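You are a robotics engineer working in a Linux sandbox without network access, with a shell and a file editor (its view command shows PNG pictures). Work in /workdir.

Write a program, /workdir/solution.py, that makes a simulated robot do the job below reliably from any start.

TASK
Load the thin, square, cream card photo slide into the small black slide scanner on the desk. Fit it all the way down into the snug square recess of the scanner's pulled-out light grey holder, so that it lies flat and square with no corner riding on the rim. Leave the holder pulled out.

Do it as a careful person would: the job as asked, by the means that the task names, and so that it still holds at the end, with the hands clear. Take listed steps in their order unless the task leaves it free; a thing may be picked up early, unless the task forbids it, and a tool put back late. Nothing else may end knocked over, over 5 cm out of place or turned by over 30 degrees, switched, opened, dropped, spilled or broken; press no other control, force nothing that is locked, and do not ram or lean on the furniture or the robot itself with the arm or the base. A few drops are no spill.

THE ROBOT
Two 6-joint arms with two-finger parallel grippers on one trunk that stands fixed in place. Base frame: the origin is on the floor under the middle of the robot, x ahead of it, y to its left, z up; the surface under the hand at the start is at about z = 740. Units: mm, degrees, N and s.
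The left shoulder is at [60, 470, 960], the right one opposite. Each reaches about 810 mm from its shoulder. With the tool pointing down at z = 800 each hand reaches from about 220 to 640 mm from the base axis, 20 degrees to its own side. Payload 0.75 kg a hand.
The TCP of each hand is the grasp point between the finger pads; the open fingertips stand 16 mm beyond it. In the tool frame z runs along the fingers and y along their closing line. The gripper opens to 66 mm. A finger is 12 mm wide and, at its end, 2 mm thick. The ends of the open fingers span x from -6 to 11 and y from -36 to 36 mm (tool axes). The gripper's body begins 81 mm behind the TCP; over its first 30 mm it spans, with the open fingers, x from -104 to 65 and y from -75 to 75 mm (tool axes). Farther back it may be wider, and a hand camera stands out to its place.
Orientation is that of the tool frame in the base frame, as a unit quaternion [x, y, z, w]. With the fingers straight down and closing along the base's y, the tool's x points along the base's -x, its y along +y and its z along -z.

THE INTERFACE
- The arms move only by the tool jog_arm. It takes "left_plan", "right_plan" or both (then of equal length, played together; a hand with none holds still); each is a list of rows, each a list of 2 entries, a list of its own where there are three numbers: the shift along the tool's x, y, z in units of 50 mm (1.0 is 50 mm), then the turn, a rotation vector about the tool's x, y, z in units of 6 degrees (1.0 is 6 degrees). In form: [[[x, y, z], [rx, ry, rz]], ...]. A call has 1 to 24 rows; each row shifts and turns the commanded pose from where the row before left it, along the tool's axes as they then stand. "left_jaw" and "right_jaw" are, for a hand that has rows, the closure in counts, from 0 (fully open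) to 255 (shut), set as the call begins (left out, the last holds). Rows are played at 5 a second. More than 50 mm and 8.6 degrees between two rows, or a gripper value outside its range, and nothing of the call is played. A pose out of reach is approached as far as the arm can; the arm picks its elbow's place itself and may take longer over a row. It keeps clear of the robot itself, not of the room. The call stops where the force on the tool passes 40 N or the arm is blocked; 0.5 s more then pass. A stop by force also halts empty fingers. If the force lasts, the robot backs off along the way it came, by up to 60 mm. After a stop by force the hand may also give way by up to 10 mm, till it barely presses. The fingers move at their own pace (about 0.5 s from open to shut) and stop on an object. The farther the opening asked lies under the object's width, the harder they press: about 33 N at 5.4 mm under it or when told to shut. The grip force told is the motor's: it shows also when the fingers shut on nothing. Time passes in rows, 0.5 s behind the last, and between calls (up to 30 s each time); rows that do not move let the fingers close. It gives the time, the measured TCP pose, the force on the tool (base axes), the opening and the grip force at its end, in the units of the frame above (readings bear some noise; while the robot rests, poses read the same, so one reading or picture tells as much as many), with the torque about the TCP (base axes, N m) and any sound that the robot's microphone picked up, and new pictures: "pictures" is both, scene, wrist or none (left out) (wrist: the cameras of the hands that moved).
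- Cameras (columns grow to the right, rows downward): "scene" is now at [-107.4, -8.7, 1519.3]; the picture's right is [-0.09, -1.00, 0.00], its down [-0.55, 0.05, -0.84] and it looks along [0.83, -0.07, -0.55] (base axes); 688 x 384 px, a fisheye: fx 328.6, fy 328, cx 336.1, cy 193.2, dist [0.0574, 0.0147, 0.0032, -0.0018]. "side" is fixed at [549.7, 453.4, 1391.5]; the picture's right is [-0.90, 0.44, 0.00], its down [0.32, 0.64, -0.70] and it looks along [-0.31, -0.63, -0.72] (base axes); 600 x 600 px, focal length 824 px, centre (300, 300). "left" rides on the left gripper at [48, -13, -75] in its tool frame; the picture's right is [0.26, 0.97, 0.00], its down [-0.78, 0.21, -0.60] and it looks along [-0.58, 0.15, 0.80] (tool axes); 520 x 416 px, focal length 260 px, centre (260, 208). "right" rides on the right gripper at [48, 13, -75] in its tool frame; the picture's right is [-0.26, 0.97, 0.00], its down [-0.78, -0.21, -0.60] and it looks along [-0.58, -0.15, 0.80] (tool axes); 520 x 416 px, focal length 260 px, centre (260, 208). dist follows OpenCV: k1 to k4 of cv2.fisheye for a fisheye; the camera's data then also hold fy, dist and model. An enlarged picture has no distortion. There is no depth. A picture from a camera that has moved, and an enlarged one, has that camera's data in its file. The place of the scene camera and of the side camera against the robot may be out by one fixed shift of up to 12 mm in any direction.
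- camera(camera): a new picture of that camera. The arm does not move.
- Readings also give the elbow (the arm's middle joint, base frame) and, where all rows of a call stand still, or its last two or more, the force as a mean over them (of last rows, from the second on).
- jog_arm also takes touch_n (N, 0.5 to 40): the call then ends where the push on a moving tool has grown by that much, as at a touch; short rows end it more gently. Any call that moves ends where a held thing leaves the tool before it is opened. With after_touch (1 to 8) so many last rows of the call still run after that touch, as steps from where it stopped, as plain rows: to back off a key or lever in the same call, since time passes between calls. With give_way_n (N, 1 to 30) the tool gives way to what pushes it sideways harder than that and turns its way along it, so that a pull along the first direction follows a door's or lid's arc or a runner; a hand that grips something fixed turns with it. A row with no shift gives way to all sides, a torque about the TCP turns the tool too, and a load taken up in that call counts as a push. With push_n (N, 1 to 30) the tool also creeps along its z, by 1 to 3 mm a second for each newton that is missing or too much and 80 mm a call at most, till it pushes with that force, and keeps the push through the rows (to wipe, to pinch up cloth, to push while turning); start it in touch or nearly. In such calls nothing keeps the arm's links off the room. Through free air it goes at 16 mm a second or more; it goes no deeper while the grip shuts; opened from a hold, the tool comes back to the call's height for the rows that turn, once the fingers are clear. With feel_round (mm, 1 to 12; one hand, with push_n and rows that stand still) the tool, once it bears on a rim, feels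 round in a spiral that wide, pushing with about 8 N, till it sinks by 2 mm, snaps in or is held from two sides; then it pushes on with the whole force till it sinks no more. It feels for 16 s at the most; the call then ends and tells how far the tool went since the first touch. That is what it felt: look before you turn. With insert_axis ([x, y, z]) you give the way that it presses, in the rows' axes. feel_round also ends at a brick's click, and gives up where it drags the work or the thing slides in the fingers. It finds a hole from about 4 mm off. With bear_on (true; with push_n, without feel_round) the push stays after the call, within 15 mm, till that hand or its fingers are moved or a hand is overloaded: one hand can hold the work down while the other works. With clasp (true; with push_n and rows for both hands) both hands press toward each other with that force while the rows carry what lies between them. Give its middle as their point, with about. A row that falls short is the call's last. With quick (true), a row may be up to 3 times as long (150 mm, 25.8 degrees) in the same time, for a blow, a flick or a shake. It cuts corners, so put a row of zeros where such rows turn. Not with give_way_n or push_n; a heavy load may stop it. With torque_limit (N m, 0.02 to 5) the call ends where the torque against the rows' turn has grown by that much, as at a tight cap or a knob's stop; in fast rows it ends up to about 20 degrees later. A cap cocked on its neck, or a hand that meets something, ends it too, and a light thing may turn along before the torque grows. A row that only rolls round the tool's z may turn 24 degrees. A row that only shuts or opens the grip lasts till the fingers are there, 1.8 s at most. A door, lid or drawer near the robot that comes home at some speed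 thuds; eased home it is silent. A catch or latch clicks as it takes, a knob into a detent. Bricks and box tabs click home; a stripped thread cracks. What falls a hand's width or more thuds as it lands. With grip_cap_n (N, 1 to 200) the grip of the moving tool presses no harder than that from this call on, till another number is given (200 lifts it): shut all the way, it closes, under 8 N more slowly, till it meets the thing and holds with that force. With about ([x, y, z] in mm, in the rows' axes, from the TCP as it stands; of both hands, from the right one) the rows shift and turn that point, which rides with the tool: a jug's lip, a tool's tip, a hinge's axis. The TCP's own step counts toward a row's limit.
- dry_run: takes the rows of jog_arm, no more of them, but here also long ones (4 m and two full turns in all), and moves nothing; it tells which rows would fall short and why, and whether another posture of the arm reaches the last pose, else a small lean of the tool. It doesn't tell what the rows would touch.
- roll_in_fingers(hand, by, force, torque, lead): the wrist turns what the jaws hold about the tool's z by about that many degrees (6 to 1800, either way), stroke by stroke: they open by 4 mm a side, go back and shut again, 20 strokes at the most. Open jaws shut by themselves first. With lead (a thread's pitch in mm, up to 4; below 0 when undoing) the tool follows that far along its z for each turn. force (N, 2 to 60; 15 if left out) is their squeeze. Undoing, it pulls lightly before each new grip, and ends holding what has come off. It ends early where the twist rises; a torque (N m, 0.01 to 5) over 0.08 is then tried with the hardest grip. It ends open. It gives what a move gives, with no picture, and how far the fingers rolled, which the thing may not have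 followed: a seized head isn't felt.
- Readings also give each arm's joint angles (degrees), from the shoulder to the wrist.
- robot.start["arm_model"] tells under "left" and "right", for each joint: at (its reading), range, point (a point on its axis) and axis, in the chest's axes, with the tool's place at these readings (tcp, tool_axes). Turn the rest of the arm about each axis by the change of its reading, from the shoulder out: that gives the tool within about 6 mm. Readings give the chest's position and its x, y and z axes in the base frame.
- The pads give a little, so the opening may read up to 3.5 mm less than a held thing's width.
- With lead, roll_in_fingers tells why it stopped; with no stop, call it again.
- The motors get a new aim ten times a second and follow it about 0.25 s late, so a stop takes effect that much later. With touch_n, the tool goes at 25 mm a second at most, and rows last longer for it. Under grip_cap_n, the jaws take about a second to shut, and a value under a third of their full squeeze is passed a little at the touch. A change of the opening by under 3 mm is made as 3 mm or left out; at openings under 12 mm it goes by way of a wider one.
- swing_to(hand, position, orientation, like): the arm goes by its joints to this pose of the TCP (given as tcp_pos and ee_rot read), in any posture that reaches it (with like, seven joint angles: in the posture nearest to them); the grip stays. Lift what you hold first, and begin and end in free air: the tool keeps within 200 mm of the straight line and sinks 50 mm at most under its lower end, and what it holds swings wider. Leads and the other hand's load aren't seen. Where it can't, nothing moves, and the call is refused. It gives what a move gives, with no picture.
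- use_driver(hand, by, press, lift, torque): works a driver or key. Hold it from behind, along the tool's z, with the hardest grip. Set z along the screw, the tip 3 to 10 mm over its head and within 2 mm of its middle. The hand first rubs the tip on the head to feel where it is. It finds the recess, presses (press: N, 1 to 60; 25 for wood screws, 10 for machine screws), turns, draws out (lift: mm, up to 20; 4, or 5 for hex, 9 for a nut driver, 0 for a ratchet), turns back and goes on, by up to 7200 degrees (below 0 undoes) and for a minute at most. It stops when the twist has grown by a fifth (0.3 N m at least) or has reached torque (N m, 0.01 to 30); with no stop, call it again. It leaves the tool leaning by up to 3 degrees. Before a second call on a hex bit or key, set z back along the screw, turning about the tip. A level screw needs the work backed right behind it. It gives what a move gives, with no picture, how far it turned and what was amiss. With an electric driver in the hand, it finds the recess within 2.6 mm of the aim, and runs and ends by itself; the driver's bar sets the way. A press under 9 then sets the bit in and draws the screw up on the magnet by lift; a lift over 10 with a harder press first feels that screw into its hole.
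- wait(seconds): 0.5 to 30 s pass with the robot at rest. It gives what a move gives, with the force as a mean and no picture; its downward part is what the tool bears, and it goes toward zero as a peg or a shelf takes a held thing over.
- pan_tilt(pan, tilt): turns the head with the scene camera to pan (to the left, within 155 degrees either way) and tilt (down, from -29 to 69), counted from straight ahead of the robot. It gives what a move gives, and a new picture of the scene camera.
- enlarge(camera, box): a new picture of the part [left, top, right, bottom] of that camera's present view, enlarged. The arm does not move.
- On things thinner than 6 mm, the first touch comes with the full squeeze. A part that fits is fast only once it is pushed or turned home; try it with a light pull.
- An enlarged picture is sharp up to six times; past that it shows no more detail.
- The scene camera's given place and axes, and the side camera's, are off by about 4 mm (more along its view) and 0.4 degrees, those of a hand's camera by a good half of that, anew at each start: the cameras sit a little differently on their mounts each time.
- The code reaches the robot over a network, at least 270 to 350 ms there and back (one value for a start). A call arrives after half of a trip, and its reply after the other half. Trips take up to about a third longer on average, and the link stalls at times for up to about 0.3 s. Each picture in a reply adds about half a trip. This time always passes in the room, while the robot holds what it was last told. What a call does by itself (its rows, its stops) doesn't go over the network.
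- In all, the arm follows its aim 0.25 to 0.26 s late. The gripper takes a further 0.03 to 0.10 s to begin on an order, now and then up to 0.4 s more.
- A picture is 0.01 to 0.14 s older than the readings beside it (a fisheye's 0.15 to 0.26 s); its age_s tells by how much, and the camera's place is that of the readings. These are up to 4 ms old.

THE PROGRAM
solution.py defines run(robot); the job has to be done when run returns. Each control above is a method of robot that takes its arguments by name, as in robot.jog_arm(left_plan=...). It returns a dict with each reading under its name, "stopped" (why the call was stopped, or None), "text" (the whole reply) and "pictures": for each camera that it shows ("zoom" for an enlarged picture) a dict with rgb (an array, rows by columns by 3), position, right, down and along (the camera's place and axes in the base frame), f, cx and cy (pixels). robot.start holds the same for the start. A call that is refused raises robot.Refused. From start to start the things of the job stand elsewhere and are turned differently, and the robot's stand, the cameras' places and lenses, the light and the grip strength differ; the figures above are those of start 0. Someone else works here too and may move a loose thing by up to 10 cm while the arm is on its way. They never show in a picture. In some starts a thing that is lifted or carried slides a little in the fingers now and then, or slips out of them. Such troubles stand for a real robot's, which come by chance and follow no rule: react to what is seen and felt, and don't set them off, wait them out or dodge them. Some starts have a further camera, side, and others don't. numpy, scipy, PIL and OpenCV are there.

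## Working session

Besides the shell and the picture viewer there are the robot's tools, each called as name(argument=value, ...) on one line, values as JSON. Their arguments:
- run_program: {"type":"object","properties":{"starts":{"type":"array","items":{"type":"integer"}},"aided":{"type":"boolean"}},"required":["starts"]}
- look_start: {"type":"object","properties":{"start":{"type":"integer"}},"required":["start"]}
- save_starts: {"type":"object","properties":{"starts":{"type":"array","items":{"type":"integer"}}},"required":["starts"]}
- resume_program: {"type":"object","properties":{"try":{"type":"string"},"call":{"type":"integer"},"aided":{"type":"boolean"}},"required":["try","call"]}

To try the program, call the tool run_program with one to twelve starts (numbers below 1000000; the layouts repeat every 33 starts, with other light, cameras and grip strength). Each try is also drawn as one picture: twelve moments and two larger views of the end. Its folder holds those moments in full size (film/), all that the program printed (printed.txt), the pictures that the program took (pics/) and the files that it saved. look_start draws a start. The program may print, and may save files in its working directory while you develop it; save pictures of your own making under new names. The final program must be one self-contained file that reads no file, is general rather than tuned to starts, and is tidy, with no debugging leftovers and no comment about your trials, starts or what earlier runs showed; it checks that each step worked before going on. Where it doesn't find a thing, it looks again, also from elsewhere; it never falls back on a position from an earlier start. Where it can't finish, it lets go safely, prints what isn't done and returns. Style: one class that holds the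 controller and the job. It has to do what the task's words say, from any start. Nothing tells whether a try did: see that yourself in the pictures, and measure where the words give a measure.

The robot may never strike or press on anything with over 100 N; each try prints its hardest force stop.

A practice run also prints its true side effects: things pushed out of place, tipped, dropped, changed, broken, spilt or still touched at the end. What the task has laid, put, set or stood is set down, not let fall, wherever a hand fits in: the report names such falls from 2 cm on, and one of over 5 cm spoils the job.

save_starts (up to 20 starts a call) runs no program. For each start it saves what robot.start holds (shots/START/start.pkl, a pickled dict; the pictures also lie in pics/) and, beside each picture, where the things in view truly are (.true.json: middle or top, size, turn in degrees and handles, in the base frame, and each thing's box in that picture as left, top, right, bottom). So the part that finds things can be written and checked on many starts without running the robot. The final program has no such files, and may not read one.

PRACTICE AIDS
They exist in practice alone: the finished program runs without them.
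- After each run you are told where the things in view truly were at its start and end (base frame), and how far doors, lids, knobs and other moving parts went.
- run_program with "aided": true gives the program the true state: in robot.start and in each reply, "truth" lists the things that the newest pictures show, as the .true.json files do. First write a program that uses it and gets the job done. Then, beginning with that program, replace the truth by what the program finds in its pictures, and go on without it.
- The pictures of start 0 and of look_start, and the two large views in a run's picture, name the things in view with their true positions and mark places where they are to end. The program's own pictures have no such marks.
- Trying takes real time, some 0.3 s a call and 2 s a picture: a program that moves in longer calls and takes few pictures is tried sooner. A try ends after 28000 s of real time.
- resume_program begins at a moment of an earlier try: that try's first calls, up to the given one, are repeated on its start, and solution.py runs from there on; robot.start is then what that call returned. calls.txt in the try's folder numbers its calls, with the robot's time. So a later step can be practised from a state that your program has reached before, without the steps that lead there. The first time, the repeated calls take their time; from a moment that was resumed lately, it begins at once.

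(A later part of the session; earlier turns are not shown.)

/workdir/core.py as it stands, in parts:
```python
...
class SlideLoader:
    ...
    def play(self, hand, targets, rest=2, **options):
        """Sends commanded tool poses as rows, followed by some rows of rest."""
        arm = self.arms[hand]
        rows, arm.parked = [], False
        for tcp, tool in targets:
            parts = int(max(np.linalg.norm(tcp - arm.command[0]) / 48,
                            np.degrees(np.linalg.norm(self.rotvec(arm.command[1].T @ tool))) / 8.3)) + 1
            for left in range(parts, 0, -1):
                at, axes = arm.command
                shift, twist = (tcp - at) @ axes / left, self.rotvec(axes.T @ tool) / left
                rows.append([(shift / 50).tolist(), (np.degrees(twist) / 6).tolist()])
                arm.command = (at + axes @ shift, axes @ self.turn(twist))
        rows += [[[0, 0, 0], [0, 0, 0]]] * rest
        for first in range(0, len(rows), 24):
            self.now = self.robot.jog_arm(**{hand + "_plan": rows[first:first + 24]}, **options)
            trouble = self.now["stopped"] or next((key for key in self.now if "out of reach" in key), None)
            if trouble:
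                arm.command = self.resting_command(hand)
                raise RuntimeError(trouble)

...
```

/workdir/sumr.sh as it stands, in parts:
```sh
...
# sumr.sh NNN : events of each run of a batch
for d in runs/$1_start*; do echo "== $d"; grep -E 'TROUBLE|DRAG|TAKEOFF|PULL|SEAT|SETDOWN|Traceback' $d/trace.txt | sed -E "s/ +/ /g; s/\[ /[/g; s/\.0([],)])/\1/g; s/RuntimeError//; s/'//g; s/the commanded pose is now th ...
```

run_program(starts=[168,165,171,176,183,184,185,186,187,193], aided=true)

```text
start 168: the program ran to its end; ended at 101 s after 62 calls; force stops 0; side effects: none; picture: runs/039_start168/film.png
truly, at the start (base frame, mm): beach slide middle [323.0, -167.0, 741.0], turned -166.0 degrees; slide scanner holder well top [480.0, 100.0, 762.0], turned -90.0 degrees; slide scanner power button middle [570.0, 130.0, 851.0], slid to -0.0 (shut 0.0, open 3.0); slide scanner holder middle [462.0, 100.0, 764.0], slid to 85.0 (shut 0.0, open 85.0); slide scanner scan button middle [570.0, 70.0, 851.0], slid to -0.0 (shut 0.0, open 3.0); slide scanner middle [575.0, 100.0, 795.0], turned -90.0 degrees; wireless memory key middle [253.0, 300.0, 747.0], turned -90.0 degrees
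truly, at the end (base frame, mm): beach slide middle [482.0, 100.0, 765.0], turned 180.0 degrees; slide scanner holder well top [480.0, 100.0, 762.0], turned -90.0 degrees; wireless memory key middle [253.0, 300.0, 747.0], turned -90.0 degrees; slide scanner power button middle [570.0, 130.0, 851.0], slid to -0.0 (shut 0.0, open 3.0); slide scanner holder middle [462.0, 100.0, 764.0], slid to 85.0 (shut 0.0, open 85.0); slide scanner scan button middle [570.0, 70.0, 851.0], slid to -0.0 (shut 0.0, open 3.0); slide scanner middle [575.0, 100.0, 795.0], turned -90.0 degrees
truly, parts that move: slide scanner power button slides from 0 (shut) to 3 (open) mm: -0 at the start, -0 to -0 on the way, -0 at the end; slide scanner holder slides from 0 (shut) to 85 (open) mm: 85 at the start, 85 to 85 on the way, 85 at the end; slide scanner scan button slides from 0 (shut) to 3 (open) mm: -0 at the start, -0 to -0 on the way, -0 at the end
The slide lies flat and square in the recess.

start 165: the program ran to its end; ended at 151 s after 84 calls; force stops 0; side effects: none; picture: runs/039_start165/film.png
truly, at the start (base frame, mm): beach slide middle [343.0, -118.0, 741.0], turned 150.0 degrees; slide scanner holder well top [480.0, 100.0, 762.0], turned -90.0 degrees; slide scanner holder middle [462.0, 100.0, 764.0], slid to 85.0 (shut 0.0, open 85.0); slide scanner power button middle [570.0, 130.0, 851.0], slid to -0.0 (shut 0.0, open 3.0); slide scanner scan button middle [570.0, 70.0, 851.0], slid to -0.0 (shut 0.0, open 3.0); wireless memory key middle [430.0, 218.0, 747.0], turned -90.0 degrees; slide scanner middle [575.0, 100.0, 795.0], turned -90.0 degrees; slide scanner cord middle [711.0, 191.0, 784.0]
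truly, at the end (base frame, mm): beach slide middle [480.0, 101.0, 765.0], turned -180.0 degrees; slide scanner holder well top [480.0, 100.0, 762.0], turned -90.0 degrees; wireless memory key middle [430.0, 218.0, 747.0], turned -90.0 degrees; slide scanner power button middle [570.0, 130.0, 851.0], slid to -0.0 (shut 0.0, open 3.0); slide scanner holder middle [462.0, 100.0, 764.0], slid to 85.0 (shut 0.0, open 85.0); slide scanner scan button middle [570.0, 70.0, 851.0], slid to -0.0 (shut 0.0, open 3.0); slide scanner middle [575.0, 100.0, 795.0], turned -90.0 degrees
truly, parts that move: slide scanner holder slides from 0 (shut) to 85 (open) mm: 85 at the start, 85 to 85 on the way, 85 at the end; slide scanner power button slides from 0 (shut) to 3 (open) mm: -0 at the start, -0 to -0 on the way, -0 at the end; slide scanner scan button slides from 0 (shut) to 3 (open) mm: -0 at the start, -0 to -0 on the way, -0 at the end
Trouble: the slide is no longer where it was
The slide lies flat and square in the recess.

start 171: the program ran to its end; ended at 116 s after 71 calls; force stops 0; side effects: none; picture: runs/039_start171/film.png
truly, at the start (base frame, mm): beach slide middle [392.0, -122.0, 741.0], turned -40.0 degrees; slide scanner holder well top [480.0, 50.0, 762.0], turned -90.0 degrees; slide scanner power button middle [570.0, 80.0, 851.0], slid to -0.0 (shut 0.0, open 3.0); wireless memory key middle [430.0, 159.0, 747.0], turned -90.0 degrees; slide scanner holder middle [462.0, 50.0, 764.0], slid to 85.0 (shut 0.0, open 85.0); slide scanner scan button middle [570.0, 20.0, 851.0], slid to -0.0 (shut 0.0, open 3.0); slide scanner middle [575.0, 50.0, 795.0], turned -90.0 degrees; slide scanner cord middle [711.0, 141.0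, 784.0]; slide scanner plug middle [770.0, 200.0, 753.0], turned -90.0 degrees
truly, at the end (base frame, mm): beach slide middle [480.0, 50.0, 765.0], turned 0.0 degrees; slide scanner holder well top [480.0, 50.0, 762.0], turned -90.0 degrees; wireless memory key middle [430.0, 159.0, 747.0], turned -90.0 degrees; slide scanner power button middle [570.0, 80.0, 851.0], slid to -0.0 (shut 0.0, open 3.0); slide scanner holder middle [462.0, 50.0, 764.0], slid to 85.0 (shut 0.0, open 85.0); slide scanner scan button middle [570.0, 20.0, 851.0], slid to -0.0 (shut 0.0, open 3.0); slide scanner middle [575.0, 50.0, 795.0], turned -90.0 degrees
truly, parts that move: slide scanner power button slides from 0 (shut) to 3 (open) mm: -0 at the start, -0 to -0 on the way, -0 at the end; slide scanner holder slides from 0 (shut) to 85 (open) mm: 85 at the start, 85 to 85 on the way, 85 at the end; slide scanner scan button slides from 0 (shut) to 3 (open) mm: -0 at the start, -0 to -0 on the way, -0 at the end
Trouble: the slide is no longer where it was
The slide lies flat and square in the recess.

start 176: the program ran to its end; ended at 178 s after 108 calls; force stops 0; side effects: none; picture: runs/039_start176/film.png
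truly, at the start (base frame, mm): beach slide middle [280.0, 22.0, 741.0], turned -106.0 degrees; slide scanner holder well top [430.0, 100.0, 762.0], turned -90.0 degrees; slide scanner power button middle [520.0, 130.0, 851.0], slid to -0.0 (shut 0.0, open 3.0); wireless memory key middle [347.0, 300.0, 747.0], turned -90.0 degrees; slide scanner scan button middle [520.0, 70.0, 851.0], slid to -0.0 (shut 0.0, open 3.0); slide scanner middle [525.0, 100.0, 795.0], turned -90.0 degrees; slide scanner holder middle [412.0, 100.0, 764.0], slid to 85.0 (shut 0.0, open 85.0); slide scanner cord middle [661.0, 192.0, 784.0]; slide scanner plug middle [720.0, 250.0, 753.0], turned -90.0 degrees
truly, at the end (base frame, mm): beach slide middle [430.0, 100.0, 765.0], turned -90.0 degrees; slide scanner holder well top [431.0, 99.0, 762.0], turned -90.0 degrees; wireless memory key middle [347.0, 300.0, 747.0], turned -90.0 degrees; slide scanner power button middle [520.0, 130.0, 851.0], slid to -0.0 (shut 0.0, open 3.0); slide scanner holder middle [413.0, 99.0, 764.0], slid to 83.8 (shut 0.0, open 85.0); slide scanner scan button middle [520.0, 70.0, 851.0], slid to -0.0 (shut 0.0, open 3.0); slide scanner middle [525.0, 100.0, 795.0], turned -90.0 degrees; slide scanner cord middle [661.0, 192.0, 784.0]
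truly, parts that move: slide scanner power button slides from 0 (shut) to 3 (open) mm: -0 at the start, -0 to -0 on the way, -0 at the end; slide scanner scan button slides from 0 (shut) to 3 (open) mm: -0 at the start, -0 to -0 on the way, -0 at the end; slide scanner holder slides from 0 (shut) to 85 (open) mm: 85 at the start, 83.8 to 85 on the way, 83.8 at the end
Trouble: the slide is no longer where it was
Trouble: stopped in row 10 (left hand): the held thing left the tool; the commanded pose is now the measured one
The slide lies flat and square in the recess.

start 183: the program ran to its end; ended at 134 s after 85 calls; force stops 0; side effects: none; picture: runs/039_start183/film.png
truly, at the start (base frame, mm): beach slide middle [287.0, -208.0, 741.0], turned 96.0 degrees; slide scanner holder well top [430.0, 50.0, 762.0], turned -90.0 degrees; slide scanner power button middle [520.0, 80.0, 851.0], slid to -0.0 (shut 0.0, open 3.0); slide scanner scan button middle [520.0, 20.0, 851.0], slid to -0.0 (shut 0.0, open 3.0); slide scanner holder middle [412.0, 50.0, 764.0], slid to 85.0 (shut 0.0, open 85.0); wireless memory key middle [380.0, 100.0, 747.0], turned -90.0 degrees; slide scanner middle [525.0, 50.0, 795.0], turned -90.0 degrees; slide scanner cord middle [661.0, 141.0, 784.0]
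truly, at the end (base frame, mm): beach slide middle [429.0, 52.0, 765.0], turned 89.0 degrees; slide scanner holder well top [430.0, 52.0, 762.0], turned -91.0 degrees; slide scanner power button middle [520.0, 80.0, 851.0], slid to -0.0 (shut 0.0, open 3.0); wireless memory key middle [380.0, 100.0, 747.0], turned -90.0 degrees; slide scanner holder middle [412.0, 52.0, 764.0], slid to 85.0 (shut 0.0, open 85.0); slide scanner scan button middle [519.0, 20.0, 851.0], slid to -0.0 (shut 0.0, open 3.0); slide scanner middle [525.0, 50.0, 795.0], turned -91.0 degrees; slide scanner cord middle [660.0, 141.0, 784.0]
truly, parts that move: slide scanner power button slides from 0 (shut) to 3 (open) mm: -0 at the start, -0 to -0 on the way, -0 at the end; slide scanner scan button slides from 0 (shut) to 3 (open) mm: -0 at the start, -0 to -0 on the way, -0 at the end; slide scanner holder slides from 0 (shut) to 85 (open) mm: 85 at the start, 85 to 85 on the way, 85 at the end
Trouble: the slide is no longer where it was
The slide lies flat and square in the recess.

start 184: the program ran to its end; ended at 1092 s after 649 calls; force stops 3, the hardest at 40 N; side effects: none; picture: runs/039_start184/film.png
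truly, at the start (base frame, mm): beach slide middle [455.0, -200.0, 741.0], turned -49.0 degrees; slide scanner holder well top [430.0, 50.0, 762.0], turned -90.0 degrees; slide scanner scan button middle [520.0, 20.0, 851.0], slid to -0.0 (shut 0.0, open 3.0); slide scanner power button middle [520.0, 80.0, 851.0], slid to -0.0 (shut 0.0, open 3.0); slide scanner holder middle [412.0, 50.0, 764.0], slid to 85.0 (shut 0.0, open 85.0); slide scanner middle [525.0, 50.0, 795.0], turned -90.0 degrees; wireless memory key middle [474.0, 250.0, 747.0], turned -90.0 degrees
truly, at the end (base frame, mm): beach slide middle [449.0, 0.0, 765.0], turned -91.0 degrees; slide scanner holder well top [456.0, 3.0, 762.0], turned -91.0 degrees; wireless memory key middle [474.0, 250.0, 747.0], turned -90.0 degrees; slide scanner power button middle [513.0, 32.0, 851.0], slid to -0.0 (shut 0.0, open 3.0); slide scanner scan button middle [512.0, -28.0, 851.0], slid to -0.0 (shut 0.0, open 3.0); slide scanner plug middle [643.0, 176.0, 753.0], turned -63.0 degrees; slide scanner cord middle [617.0, 98.0, 783.0]
truly, parts that move: slide scanner scan button slides from 0 (shut) to 3 (open) mm: -0 at the start, -0 to -0 on the way, -0 at the end; slide scanner power button slides from 0 (shut) to 3 (open) mm: -0 at the start, -0 to -0 on the way, -0 at the end; slide scanner holder slides from 0 (shut) to 85 (open) mm: 85 at the start, 51.1 to 85 on the way, 51.1 at the end
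Trouble: the slide is no longer where it was
Trouble: the slide could not be lined up with the recess
Trouble: the left hand did not get to [315. -27. 759.   3. -11.  -0.]
Trouble: the fingers did not close on the slide's edges
Trouble: the fingers did not close on the slide's edges
Trouble: the fingers did not close on the slide's edges
Trouble: stopped in row 5 (left hand): the force on the tool passed its limit at 40 N (the readings are from after the stop); the commanded pose is now the measured one
Trouble: stopped in row 5 (left hand): the force on the tool passed its limit at 40 N (the readings are from after the stop); the commanded pose is now the measured one
Trouble: stopped in row 5 (left hand): the force on the tool passed its limit at 40 N (the readings are from after the stop); the commanded pose is now the measured one
Trouble: the fingers did not close on the slide's edges
Trouble: the fingers did not close on the slide's edges
Trouble: the fingers did not close on the slide's edges
Trouble: the fingers did not close on the slide's edges
Trouble: the fingers did not close on the slide's edges
Trouble: the fingers did not close on the slide's edges
Trouble: the fingers did not close on the slide's edges
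Trouble: the slide is no longer where it was
Trouble: the slide is no longer where it was
Trouble: the fingers did not close on the holder's tab
Trouble: the fingers did not close on the holder's tab
Trouble: the fingers did not close on the holder's tab
Trouble: the fingers did not close on the holder's tab
Not done: the slide does not lie in the recess.

start 185: the program ran to its end; ended at 99 s after 61 calls; force stops 0; side effects: none; picture: runs/039_start185/film.png
truly, at the start (base frame, mm): beach slide middle [291.0, -119.0, 741.0], turned 92.0 degrees; slide scanner holder well top [430.0, 100.0, 762.0], turned -90.0 degrees; slide scanner power button middle [520.0, 130.0, 851.0], slid to -0.0 (shut 0.0, open 3.0); slide scanner scan button middle [520.0, 70.0, 851.0], slid to -0.0 (shut 0.0, open 3.0); slide scanner holder middle [412.0, 100.0, 764.0], slid to 85.0 (shut 0.0, open 85.0); slide scanner middle [525.0, 100.0, 795.0], turned -90.0 degrees; wireless memory key middle [380.0, 333.0, 747.0], turned -90.0 degrees; slide scanner cord middle [661.0, 191.0, 784.0]; slide scanner plug middle [720.0, 250.0, 753.0], turned -90.0 degrees
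truly, at the end (base frame, mm): beach slide middle [431.0, 100.0, 765.0], turned 90.0 degrees; slide scanner holder well top [431.0, 100.0, 762.0], turned -90.0 degrees; wireless memory key middle [380.0, 333.0, 747.0], turned -90.0 degrees; slide scanner power button middle [520.0, 130.0, 851.0], slid to -0.0 (shut 0.0, open 3.0); slide scanner holder middle [412.0, 100.0, 764.0], slid to 84.5 (shut 0.0, open 85.0); slide scanner scan button middle [520.0, 70.0, 851.0], slid to -0.0 (shut 0.0, open 3.0); slide scanner middle [525.0, 100.0, 795.0], turned -90.0 degrees; slide scanner cord middle [661.0, 192.0, 784.0]
truly, parts that move: slide scanner power button slides from 0 (shut) to 3 (open) mm: -0 at the start, -0 to -0 on the way, -0 at the end; slide scanner scan button slides from 0 (shut) to 3 (open) mm: -0 at the start, -0 to -0 on the way, -0 at the end; slide scanner holder slides from 0 (shut) to 85 (open) mm: 85 at the start, 84.5 to 85 on the way, 84.5 at the end
The slide lies flat and square in the recess.

start 186: the program ran to its end; ended at 173 s after 99 calls; force stops 0; side effects: none; picture: runs/039_start186/film.png
truly, at the start (base frame, mm): beach slide middle [443.0, -92.0, 741.0], turned 158.0 degrees; slide scanner holder well top [430.0, 50.0, 762.0], turned -90.0 degrees; slide scanner power button middle [520.0, 80.0, 851.0], slid to -0.0 (shut 0.0, open 3.0); slide scanner scan button middle [520.0, 20.0, 851.0], slid to -0.0 (shut 0.0, open 3.0); slide scanner holder middle [412.0, 50.0, 764.0], slid to 85.0 (shut 0.0, open 85.0); slide scanner middle [525.0, 50.0, 795.0], turned -90.0 degrees; wireless memory key middle [579.0, 250.0, 747.0], turned -90.0 degrees; slide scanner cord middle [661.0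, 141.0, 784.0]; slide scanner plug middle [720.0, 200.0, 753.0], turned -90.0 degrees
truly, at the end (base frame, mm): beach slide middle [431.0, 50.0, 765.0], turned -180.0 degrees; slide scanner holder well top [430.0, 50.0, 762.0], turned -90.0 degrees; wireless memory key middle [579.0, 250.0, 747.0], turned -90.0 degrees; slide scanner power button middle [520.0, 80.0, 851.0], slid to -0.0 (shut 0.0, open 3.0); slide scanner holder middle [412.0, 50.0, 764.0], slid to 85.0 (shut 0.0, open 85.0); slide scanner middle [525.0, 50.0, 795.0], turned -90.0 degrees; slide scanner scan button middle [520.0, 20.0, 851.0], slid to -0.0 (shut 0.0, open 3.0); slide scanner cord middle [661.0, 141.0, 784.0]
truly, parts that move: slide scanner power button slides from 0 (shut) to 3 (open) mm: -0 at the start, -0 to -0 on the way, -0 at the end; slide scanner scan button slides from 0 (shut) to 3 (open) mm: -0 at the start, -0 to -0 on the way, -0 at the end; slide scanner holder slides from 0 (shut) to 85 (open) mm: 85 at the start, 85 to 85 on the way, 85 at the end
Trouble: stopped in row 8 (left hand): the held thing left the tool; the commanded pose is now the measured one
The slide lies flat and square in the recess.

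start 187: the program ran to its end; ended at 156 s after 85 calls; force stops 0; side effects: none; picture: runs/039_start187/film.png
truly, at the start (base frame, mm): beach slide middle [435.0, -272.0, 741.0], turned -32.0 degrees; slide scanner holder well top [430.0, 50.0, 762.0], turned -90.0 degrees; slide scanner power button middle [520.0, 80.0, 851.0], slid to -0.0 (shut 0.0, open 3.0); slide scanner scan button middle [520.0, 20.0, 851.0], slid to -0.0 (shut 0.0, open 3.0); slide scanner holder middle [412.0, 50.0, 764.0], slid to 85.0 (shut 0.0, open 85.0); slide scanner middle [525.0, 50.0, 795.0], turned -90.0 degrees; wireless memory key middle [380.0, 210.0, 747.0], turned -90.0 degrees; slide scanner cord middle [661.0, 141.0, 784.0]
truly, at the end (base frame, mm): beach slide middle [430.0, 51.0, 765.0], turned 0.0 degrees; slide scanner holder well top [430.0, 51.0, 762.0], turned -90.0 degrees; wireless memory key middle [380.0, 210.0, 747.0], turned -90.0 degrees; slide scanner power button middle [520.0, 80.0, 851.0], slid to -0.0 (shut 0.0, open 3.0); slide scanner holder middle [412.0, 51.0, 764.0], slid to 85.0 (shut 0.0, open 85.0); slide scanner middle [525.0, 50.0, 795.0], turned -90.0 degrees; slide scanner scan button middle [520.0, 20.0, 851.0], slid to -0.0 (shut 0.0, open 3.0); slide scanner cord middle [661.0, 141.0, 784.0]
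truly, parts that move: slide scanner power button slides from 0 (shut) to 3 (open) mm: -0 at the start, -0 to -0 on the way, -0 at the end; slide scanner scan button slides from 0 (shut) to 3 (open) mm: -0 at the start, -0 to -0 on the way, -0 at the end; slide scanner holder slides from 0 (shut) to 85 (open) mm: 85 at the start, 85 to 85 on the way, 85 at the end
Trouble: the slide is no longer where it was
The slide lies flat and square in the recess.

start 193: the program ran to its end; ended at 110 s after 70 calls; force stops 0; side effects: none; picture: runs/039_start193/film.png
truly, at the start (base frame, mm): beach slide middle [304.0, -133.0, 741.0], turned 90.0 degrees; slide scanner holder well top [430.0, 50.0, 762.0], turned -90.0 degrees; slide scanner power button middle [520.0, 80.0, 851.0], slid to -0.0 (shut 0.0, open 3.0); slide scanner scan button middle [520.0, 20.0, 851.0], slid to -0.0 (shut 0.0, open 3.0); slide scanner holder middle [412.0, 50.0, 764.0], slid to 85.0 (shut 0.0, open 85.0); slide scanner middle [525.0, 50.0, 795.0], turned -90.0 degrees; wireless memory key middle [380.0, 329.0, 747.0], turned -90.0 degrees; slide scanner cord middle [661.0, 142.0, 784.0]
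truly, at the end (base frame, mm): beach slide middle [429.0, 50.0, 765.0], turned 90.0 degrees; slide scanner holder well top [430.0, 50.0, 762.0], turned -90.0 degrees; wireless memory key middle [380.0, 329.0, 747.0], turned -90.0 degrees; slide scanner power button middle [520.0, 80.0, 851.0], slid to -0.0 (shut 0.0, open 3.0); slide scanner holder middle [412.0, 50.0, 764.0], slid to 85.0 (shut 0.0, open 85.0); slide scanner scan button middle [520.0, 20.0, 851.0], slid to -0.0 (shut 0.0, open 3.0); slide scanner middle [525.0, 50.0, 795.0], turned -90.0 degrees; slide scanner cord middle [661.0, 141.0, 784.0]
truly, parts that move: slide scanner power button slides from 0 (shut) to 3 (open) mm: -0 at the start, -0 to -0 on the way, -0 at the end; slide scanner scan button slides from 0 (shut) to 3 (open) mm: -0 at the start, -0 to -0 on the way, -0 at the end; slide scanner holder slides from 0 (shut) to 85 (open) mm: 85 at the start, 85 to 85 on the way, 85 at the end
The slide lies flat and square in the recess.
```

```bash
cd /workdir; F='s/ +/ /g; s/\[ /[/g; s/\.0([],)])/\1/g; s/ d\[[^]]*\]//; s/ hand \[[^]]*\]//; s/ elbow.*//; s/RuntimeError//; s/, \[7[0-9]+, 7[0-9]+\]\)/)/'; sed -E "$F" runs/039_start184/trace.txt | awk '/OFF/{f=1} f' | grep -E 'OFF|HELD|TROUBLE|SEAT|TAKEOFF|PULL|jaw|SETDOWN' | head -56 | cut -c1-140
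```

```text
 93.4 OFF [-47.9 -1.7 20.9 89.9 0.4 -0.5] F [12.03, -19.16, -5.36] ([386, 49, 779], -90, 1)
 96.5 HELD [-0.5 0.2 3.5 89.1 1. 11.8]
 96.5 OFF [-6.3 4.2 15. 88.8 0.6 1.2] F [-14.31, 17.74, 1.87] ([424, 54, 775], -90, 1)
 99.0 HELD [-0.1 0.1 2.4 89.8 0.5 10.8]
 99.0 OFF [0.6 0.8 10.4 90.9 -0.3 -1. ] F [-13.86, 19.25, 2.44] ([431, 51, 772], -89, 2)
 101.2 HELD [0.5 0.2 1.9 90. -0.2 11.4]
 101.2 OFF [-0.5 0.6 6. 90.2 -0.9 0.8] F [-14.62, 17.87, 3.07] ([429, 51, 768], -90, 1)
 103.6 HELD [-0. 0.1 2.3 89.8 0.2 10.7]
 103.6 OFF [0.3 0. 14.3 90.1 0.3 -1. ] F [15.57, -19.1, -5.3] ([430, 50, 776], -90, 2)
 106.1 HELD [0.4 0.1 1.9 89.9 -0.2 11.4]
 106.1 OFF [-0.8 0.5 5.8 90.2 -0.6 1. ] F [-15.27, 18.11, 2.66] ([429, 51, 768], -90, 1)
 108.5 HELD [-0.1 0.1 2.3 89.8 0.1 10.8]
 108.5 OFF [-0.4 -0.4 13. 90.2 0.4 -0.7] F [12.64, -14.89, -6.45] ([430, 50, 774], -90, 2)
 110.8 HELD [0.5 0.2 1.9 89.9 -0.2 11.4]
 110.8 OFF [-0.9 0.2 5.6 90.4 -0.6 0.8] F [-15.08, 18.38, 2.19] ([429, 50, 768], -90, 1)
 113.3 HELD [-0.1 0.1 2.3 89.8 0.2 10.7]
 113.3 OFF [0. -0.4 13.8 90.1 0.5 -1. ] F [16.28, -19.66, -5.48] ([430, 50, 775], -90, 2)
 115.6 HELD [0.4 0.2 1.9 89.9 -0.3 11.4]
 115.6 OFF [-1.2 0.7 6.4 90.3 -0.7 0.9] F [-14.76, 18.11, 2.32] ([428, 51, 768], -90, 1)
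 118.0 HELD [-0.1 0.1 2.3 89.8 0.2 10.7]
 118.0 OFF [-0.8 0.1 13.9 90. 0.5 -0.9] F [15.77, -19.18, -5.93] ([429, 50, 775], -90, 2)
 120.2 HELD [0.5 0.1 1.9 89.9 -0.2 11.4]
 120.2 OFF [-1.8 0.2 4.9 90.2 -0.7 1. ] F [-15.26, 18.84, 2.19] ([428, 50, 767], -90, 1)
 122.6 HELD [-0.1 0.1 2.3 89.8 0.1 10.7]
 122.6 OFF [-0.9 -0.6 14.2 89.9 0.4 -1.2] F [16.22, -19.72, -5.49] ([429, 50, 776], -90, 2)
 125.1 HELD [0.5 0.2 1.8 89.9 -0.2 11.4]
 125.1 OFF [-1.2 0.8 4.7 90.2 -0.6 0.8] F [-15.39, 18.36, 2.26] ([428, 51, 767], -90, 1)
 127.5 HELD [-0.1 0.1 2.3 89.8 0.2 10.7]
 127.5 OFF [-0.5 -0.4 13.3 90.1 0.4 -0.8] F [11.46, -13.41, -6.23] ([430, 50, 775], -90, 2)
 129.7 HELD [0.5 0.2 1.9 90. -0.3 11.4]
 129.7 OFF [-0.7 0.4 5.7 90.3 -0.7 0.8] F [-15.52, 18.47, 2.28] ([429, 51, 768], -90, 1)
 132.1 HELD [-0.1 0.1 2.2 89.8 0.3 10.8]
 132.1 OFF [1.3 -0.5 15.2 90. 0.5 -0.8] F [15.22, -19.14, -5.48] ([431, 50, 777], -90, 2)
 134.6 HELD [0.5 0.2 1.9 90. -0.3 11.3]
 134.6 OFF [0.5 0.2 6. 90.2 -0.7 0.6] F [-15.32, 18.47, 2.43] ([430, 50, 768], -90, 1)
 134.6 TROUBLE ('the slide could not be lined up with the recess') ['step', 'fetch', 'load'] ([430, 50, 768], -90, 1)
 134.6 SETDOWN left [315.5 -26.4 740.8 2.5 0. 0. ]
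 138.7 TROUBLE in free_hand ('the left hand did not get to [315. -27. 759. 3. -11. -0.]') ['free_hand', 'set_down', 'set_down', 'carry', 'mo
 142.3 jaw 53.5 53.5 1.0 ([326, -28, 768], -88, 5)
 146.6 jaw 66.0 66.1 0.1 ([323, -13, 765], -85, 0)
 167.5 jaw 0 16.5 0.9 ([333, -33, 765], -75, 1)
 167.5 TROUBLE ("the fingers did not close on the slide's edges") ['step', 'fetch', 'pick', 'pinch'] ([333, -33, 765], -75, 1)
 169.5 jaw 53.5 53.5 0.0 ([326, -18, 765], -82, 0)
 173.7 jaw 66.0 65.8 0.0 ([326, -18, 765], -82, 0)
 194.7 jaw 0 18.2 0.0 ([333, -26, 765], -77, 0)
 194.7 TROUBLE ("the fingers did not close on the slide's edges") ['step', 'fetch', 'pick', 'pinch'] ([333, -26, 765], -77, 0)
 196.7 jaw 53.5 53.2 0.0 ([333, -26, 765], -77, 0)
 201.0 jaw 66.0 66.1 0.1 ([333, -26, 765], -77, 0)
 221.6 jaw 0 18.2 0.3 ([344, -36, 765], -70, 0)
 221.6 TROUBLE ("the fingers did not close on the slide's edges") ['step', 'fetch', 'pick', 'pinch'] ([344, -36, 765], -70, 0)
 223.6 jaw 53.5 53.8 0.0 ([344, -36, 765], -70, 0)
 227.9 jaw 66.0 65.8 0.1 ([344, -36, 765], -70, 0)
 243.7 TROUBLE ('stopped in row 5 (left hand): the force on the tool passed its limit at 40 N (the readings are from after the stop); the co
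 256.5 TROUBLE ('stopped in row 5 (left hand): the force on the tool passed its limit at 40 N (the readings are from after the stop); the co
 270.3 TROUBLE ('stopped in row 5 (left hand): the force on the tool passed its limit at 40 N (the readings are from after the stop); the co
 291.6 jaw 0 17.9 0.1 ([391, -96, 765], -64, 0)
```

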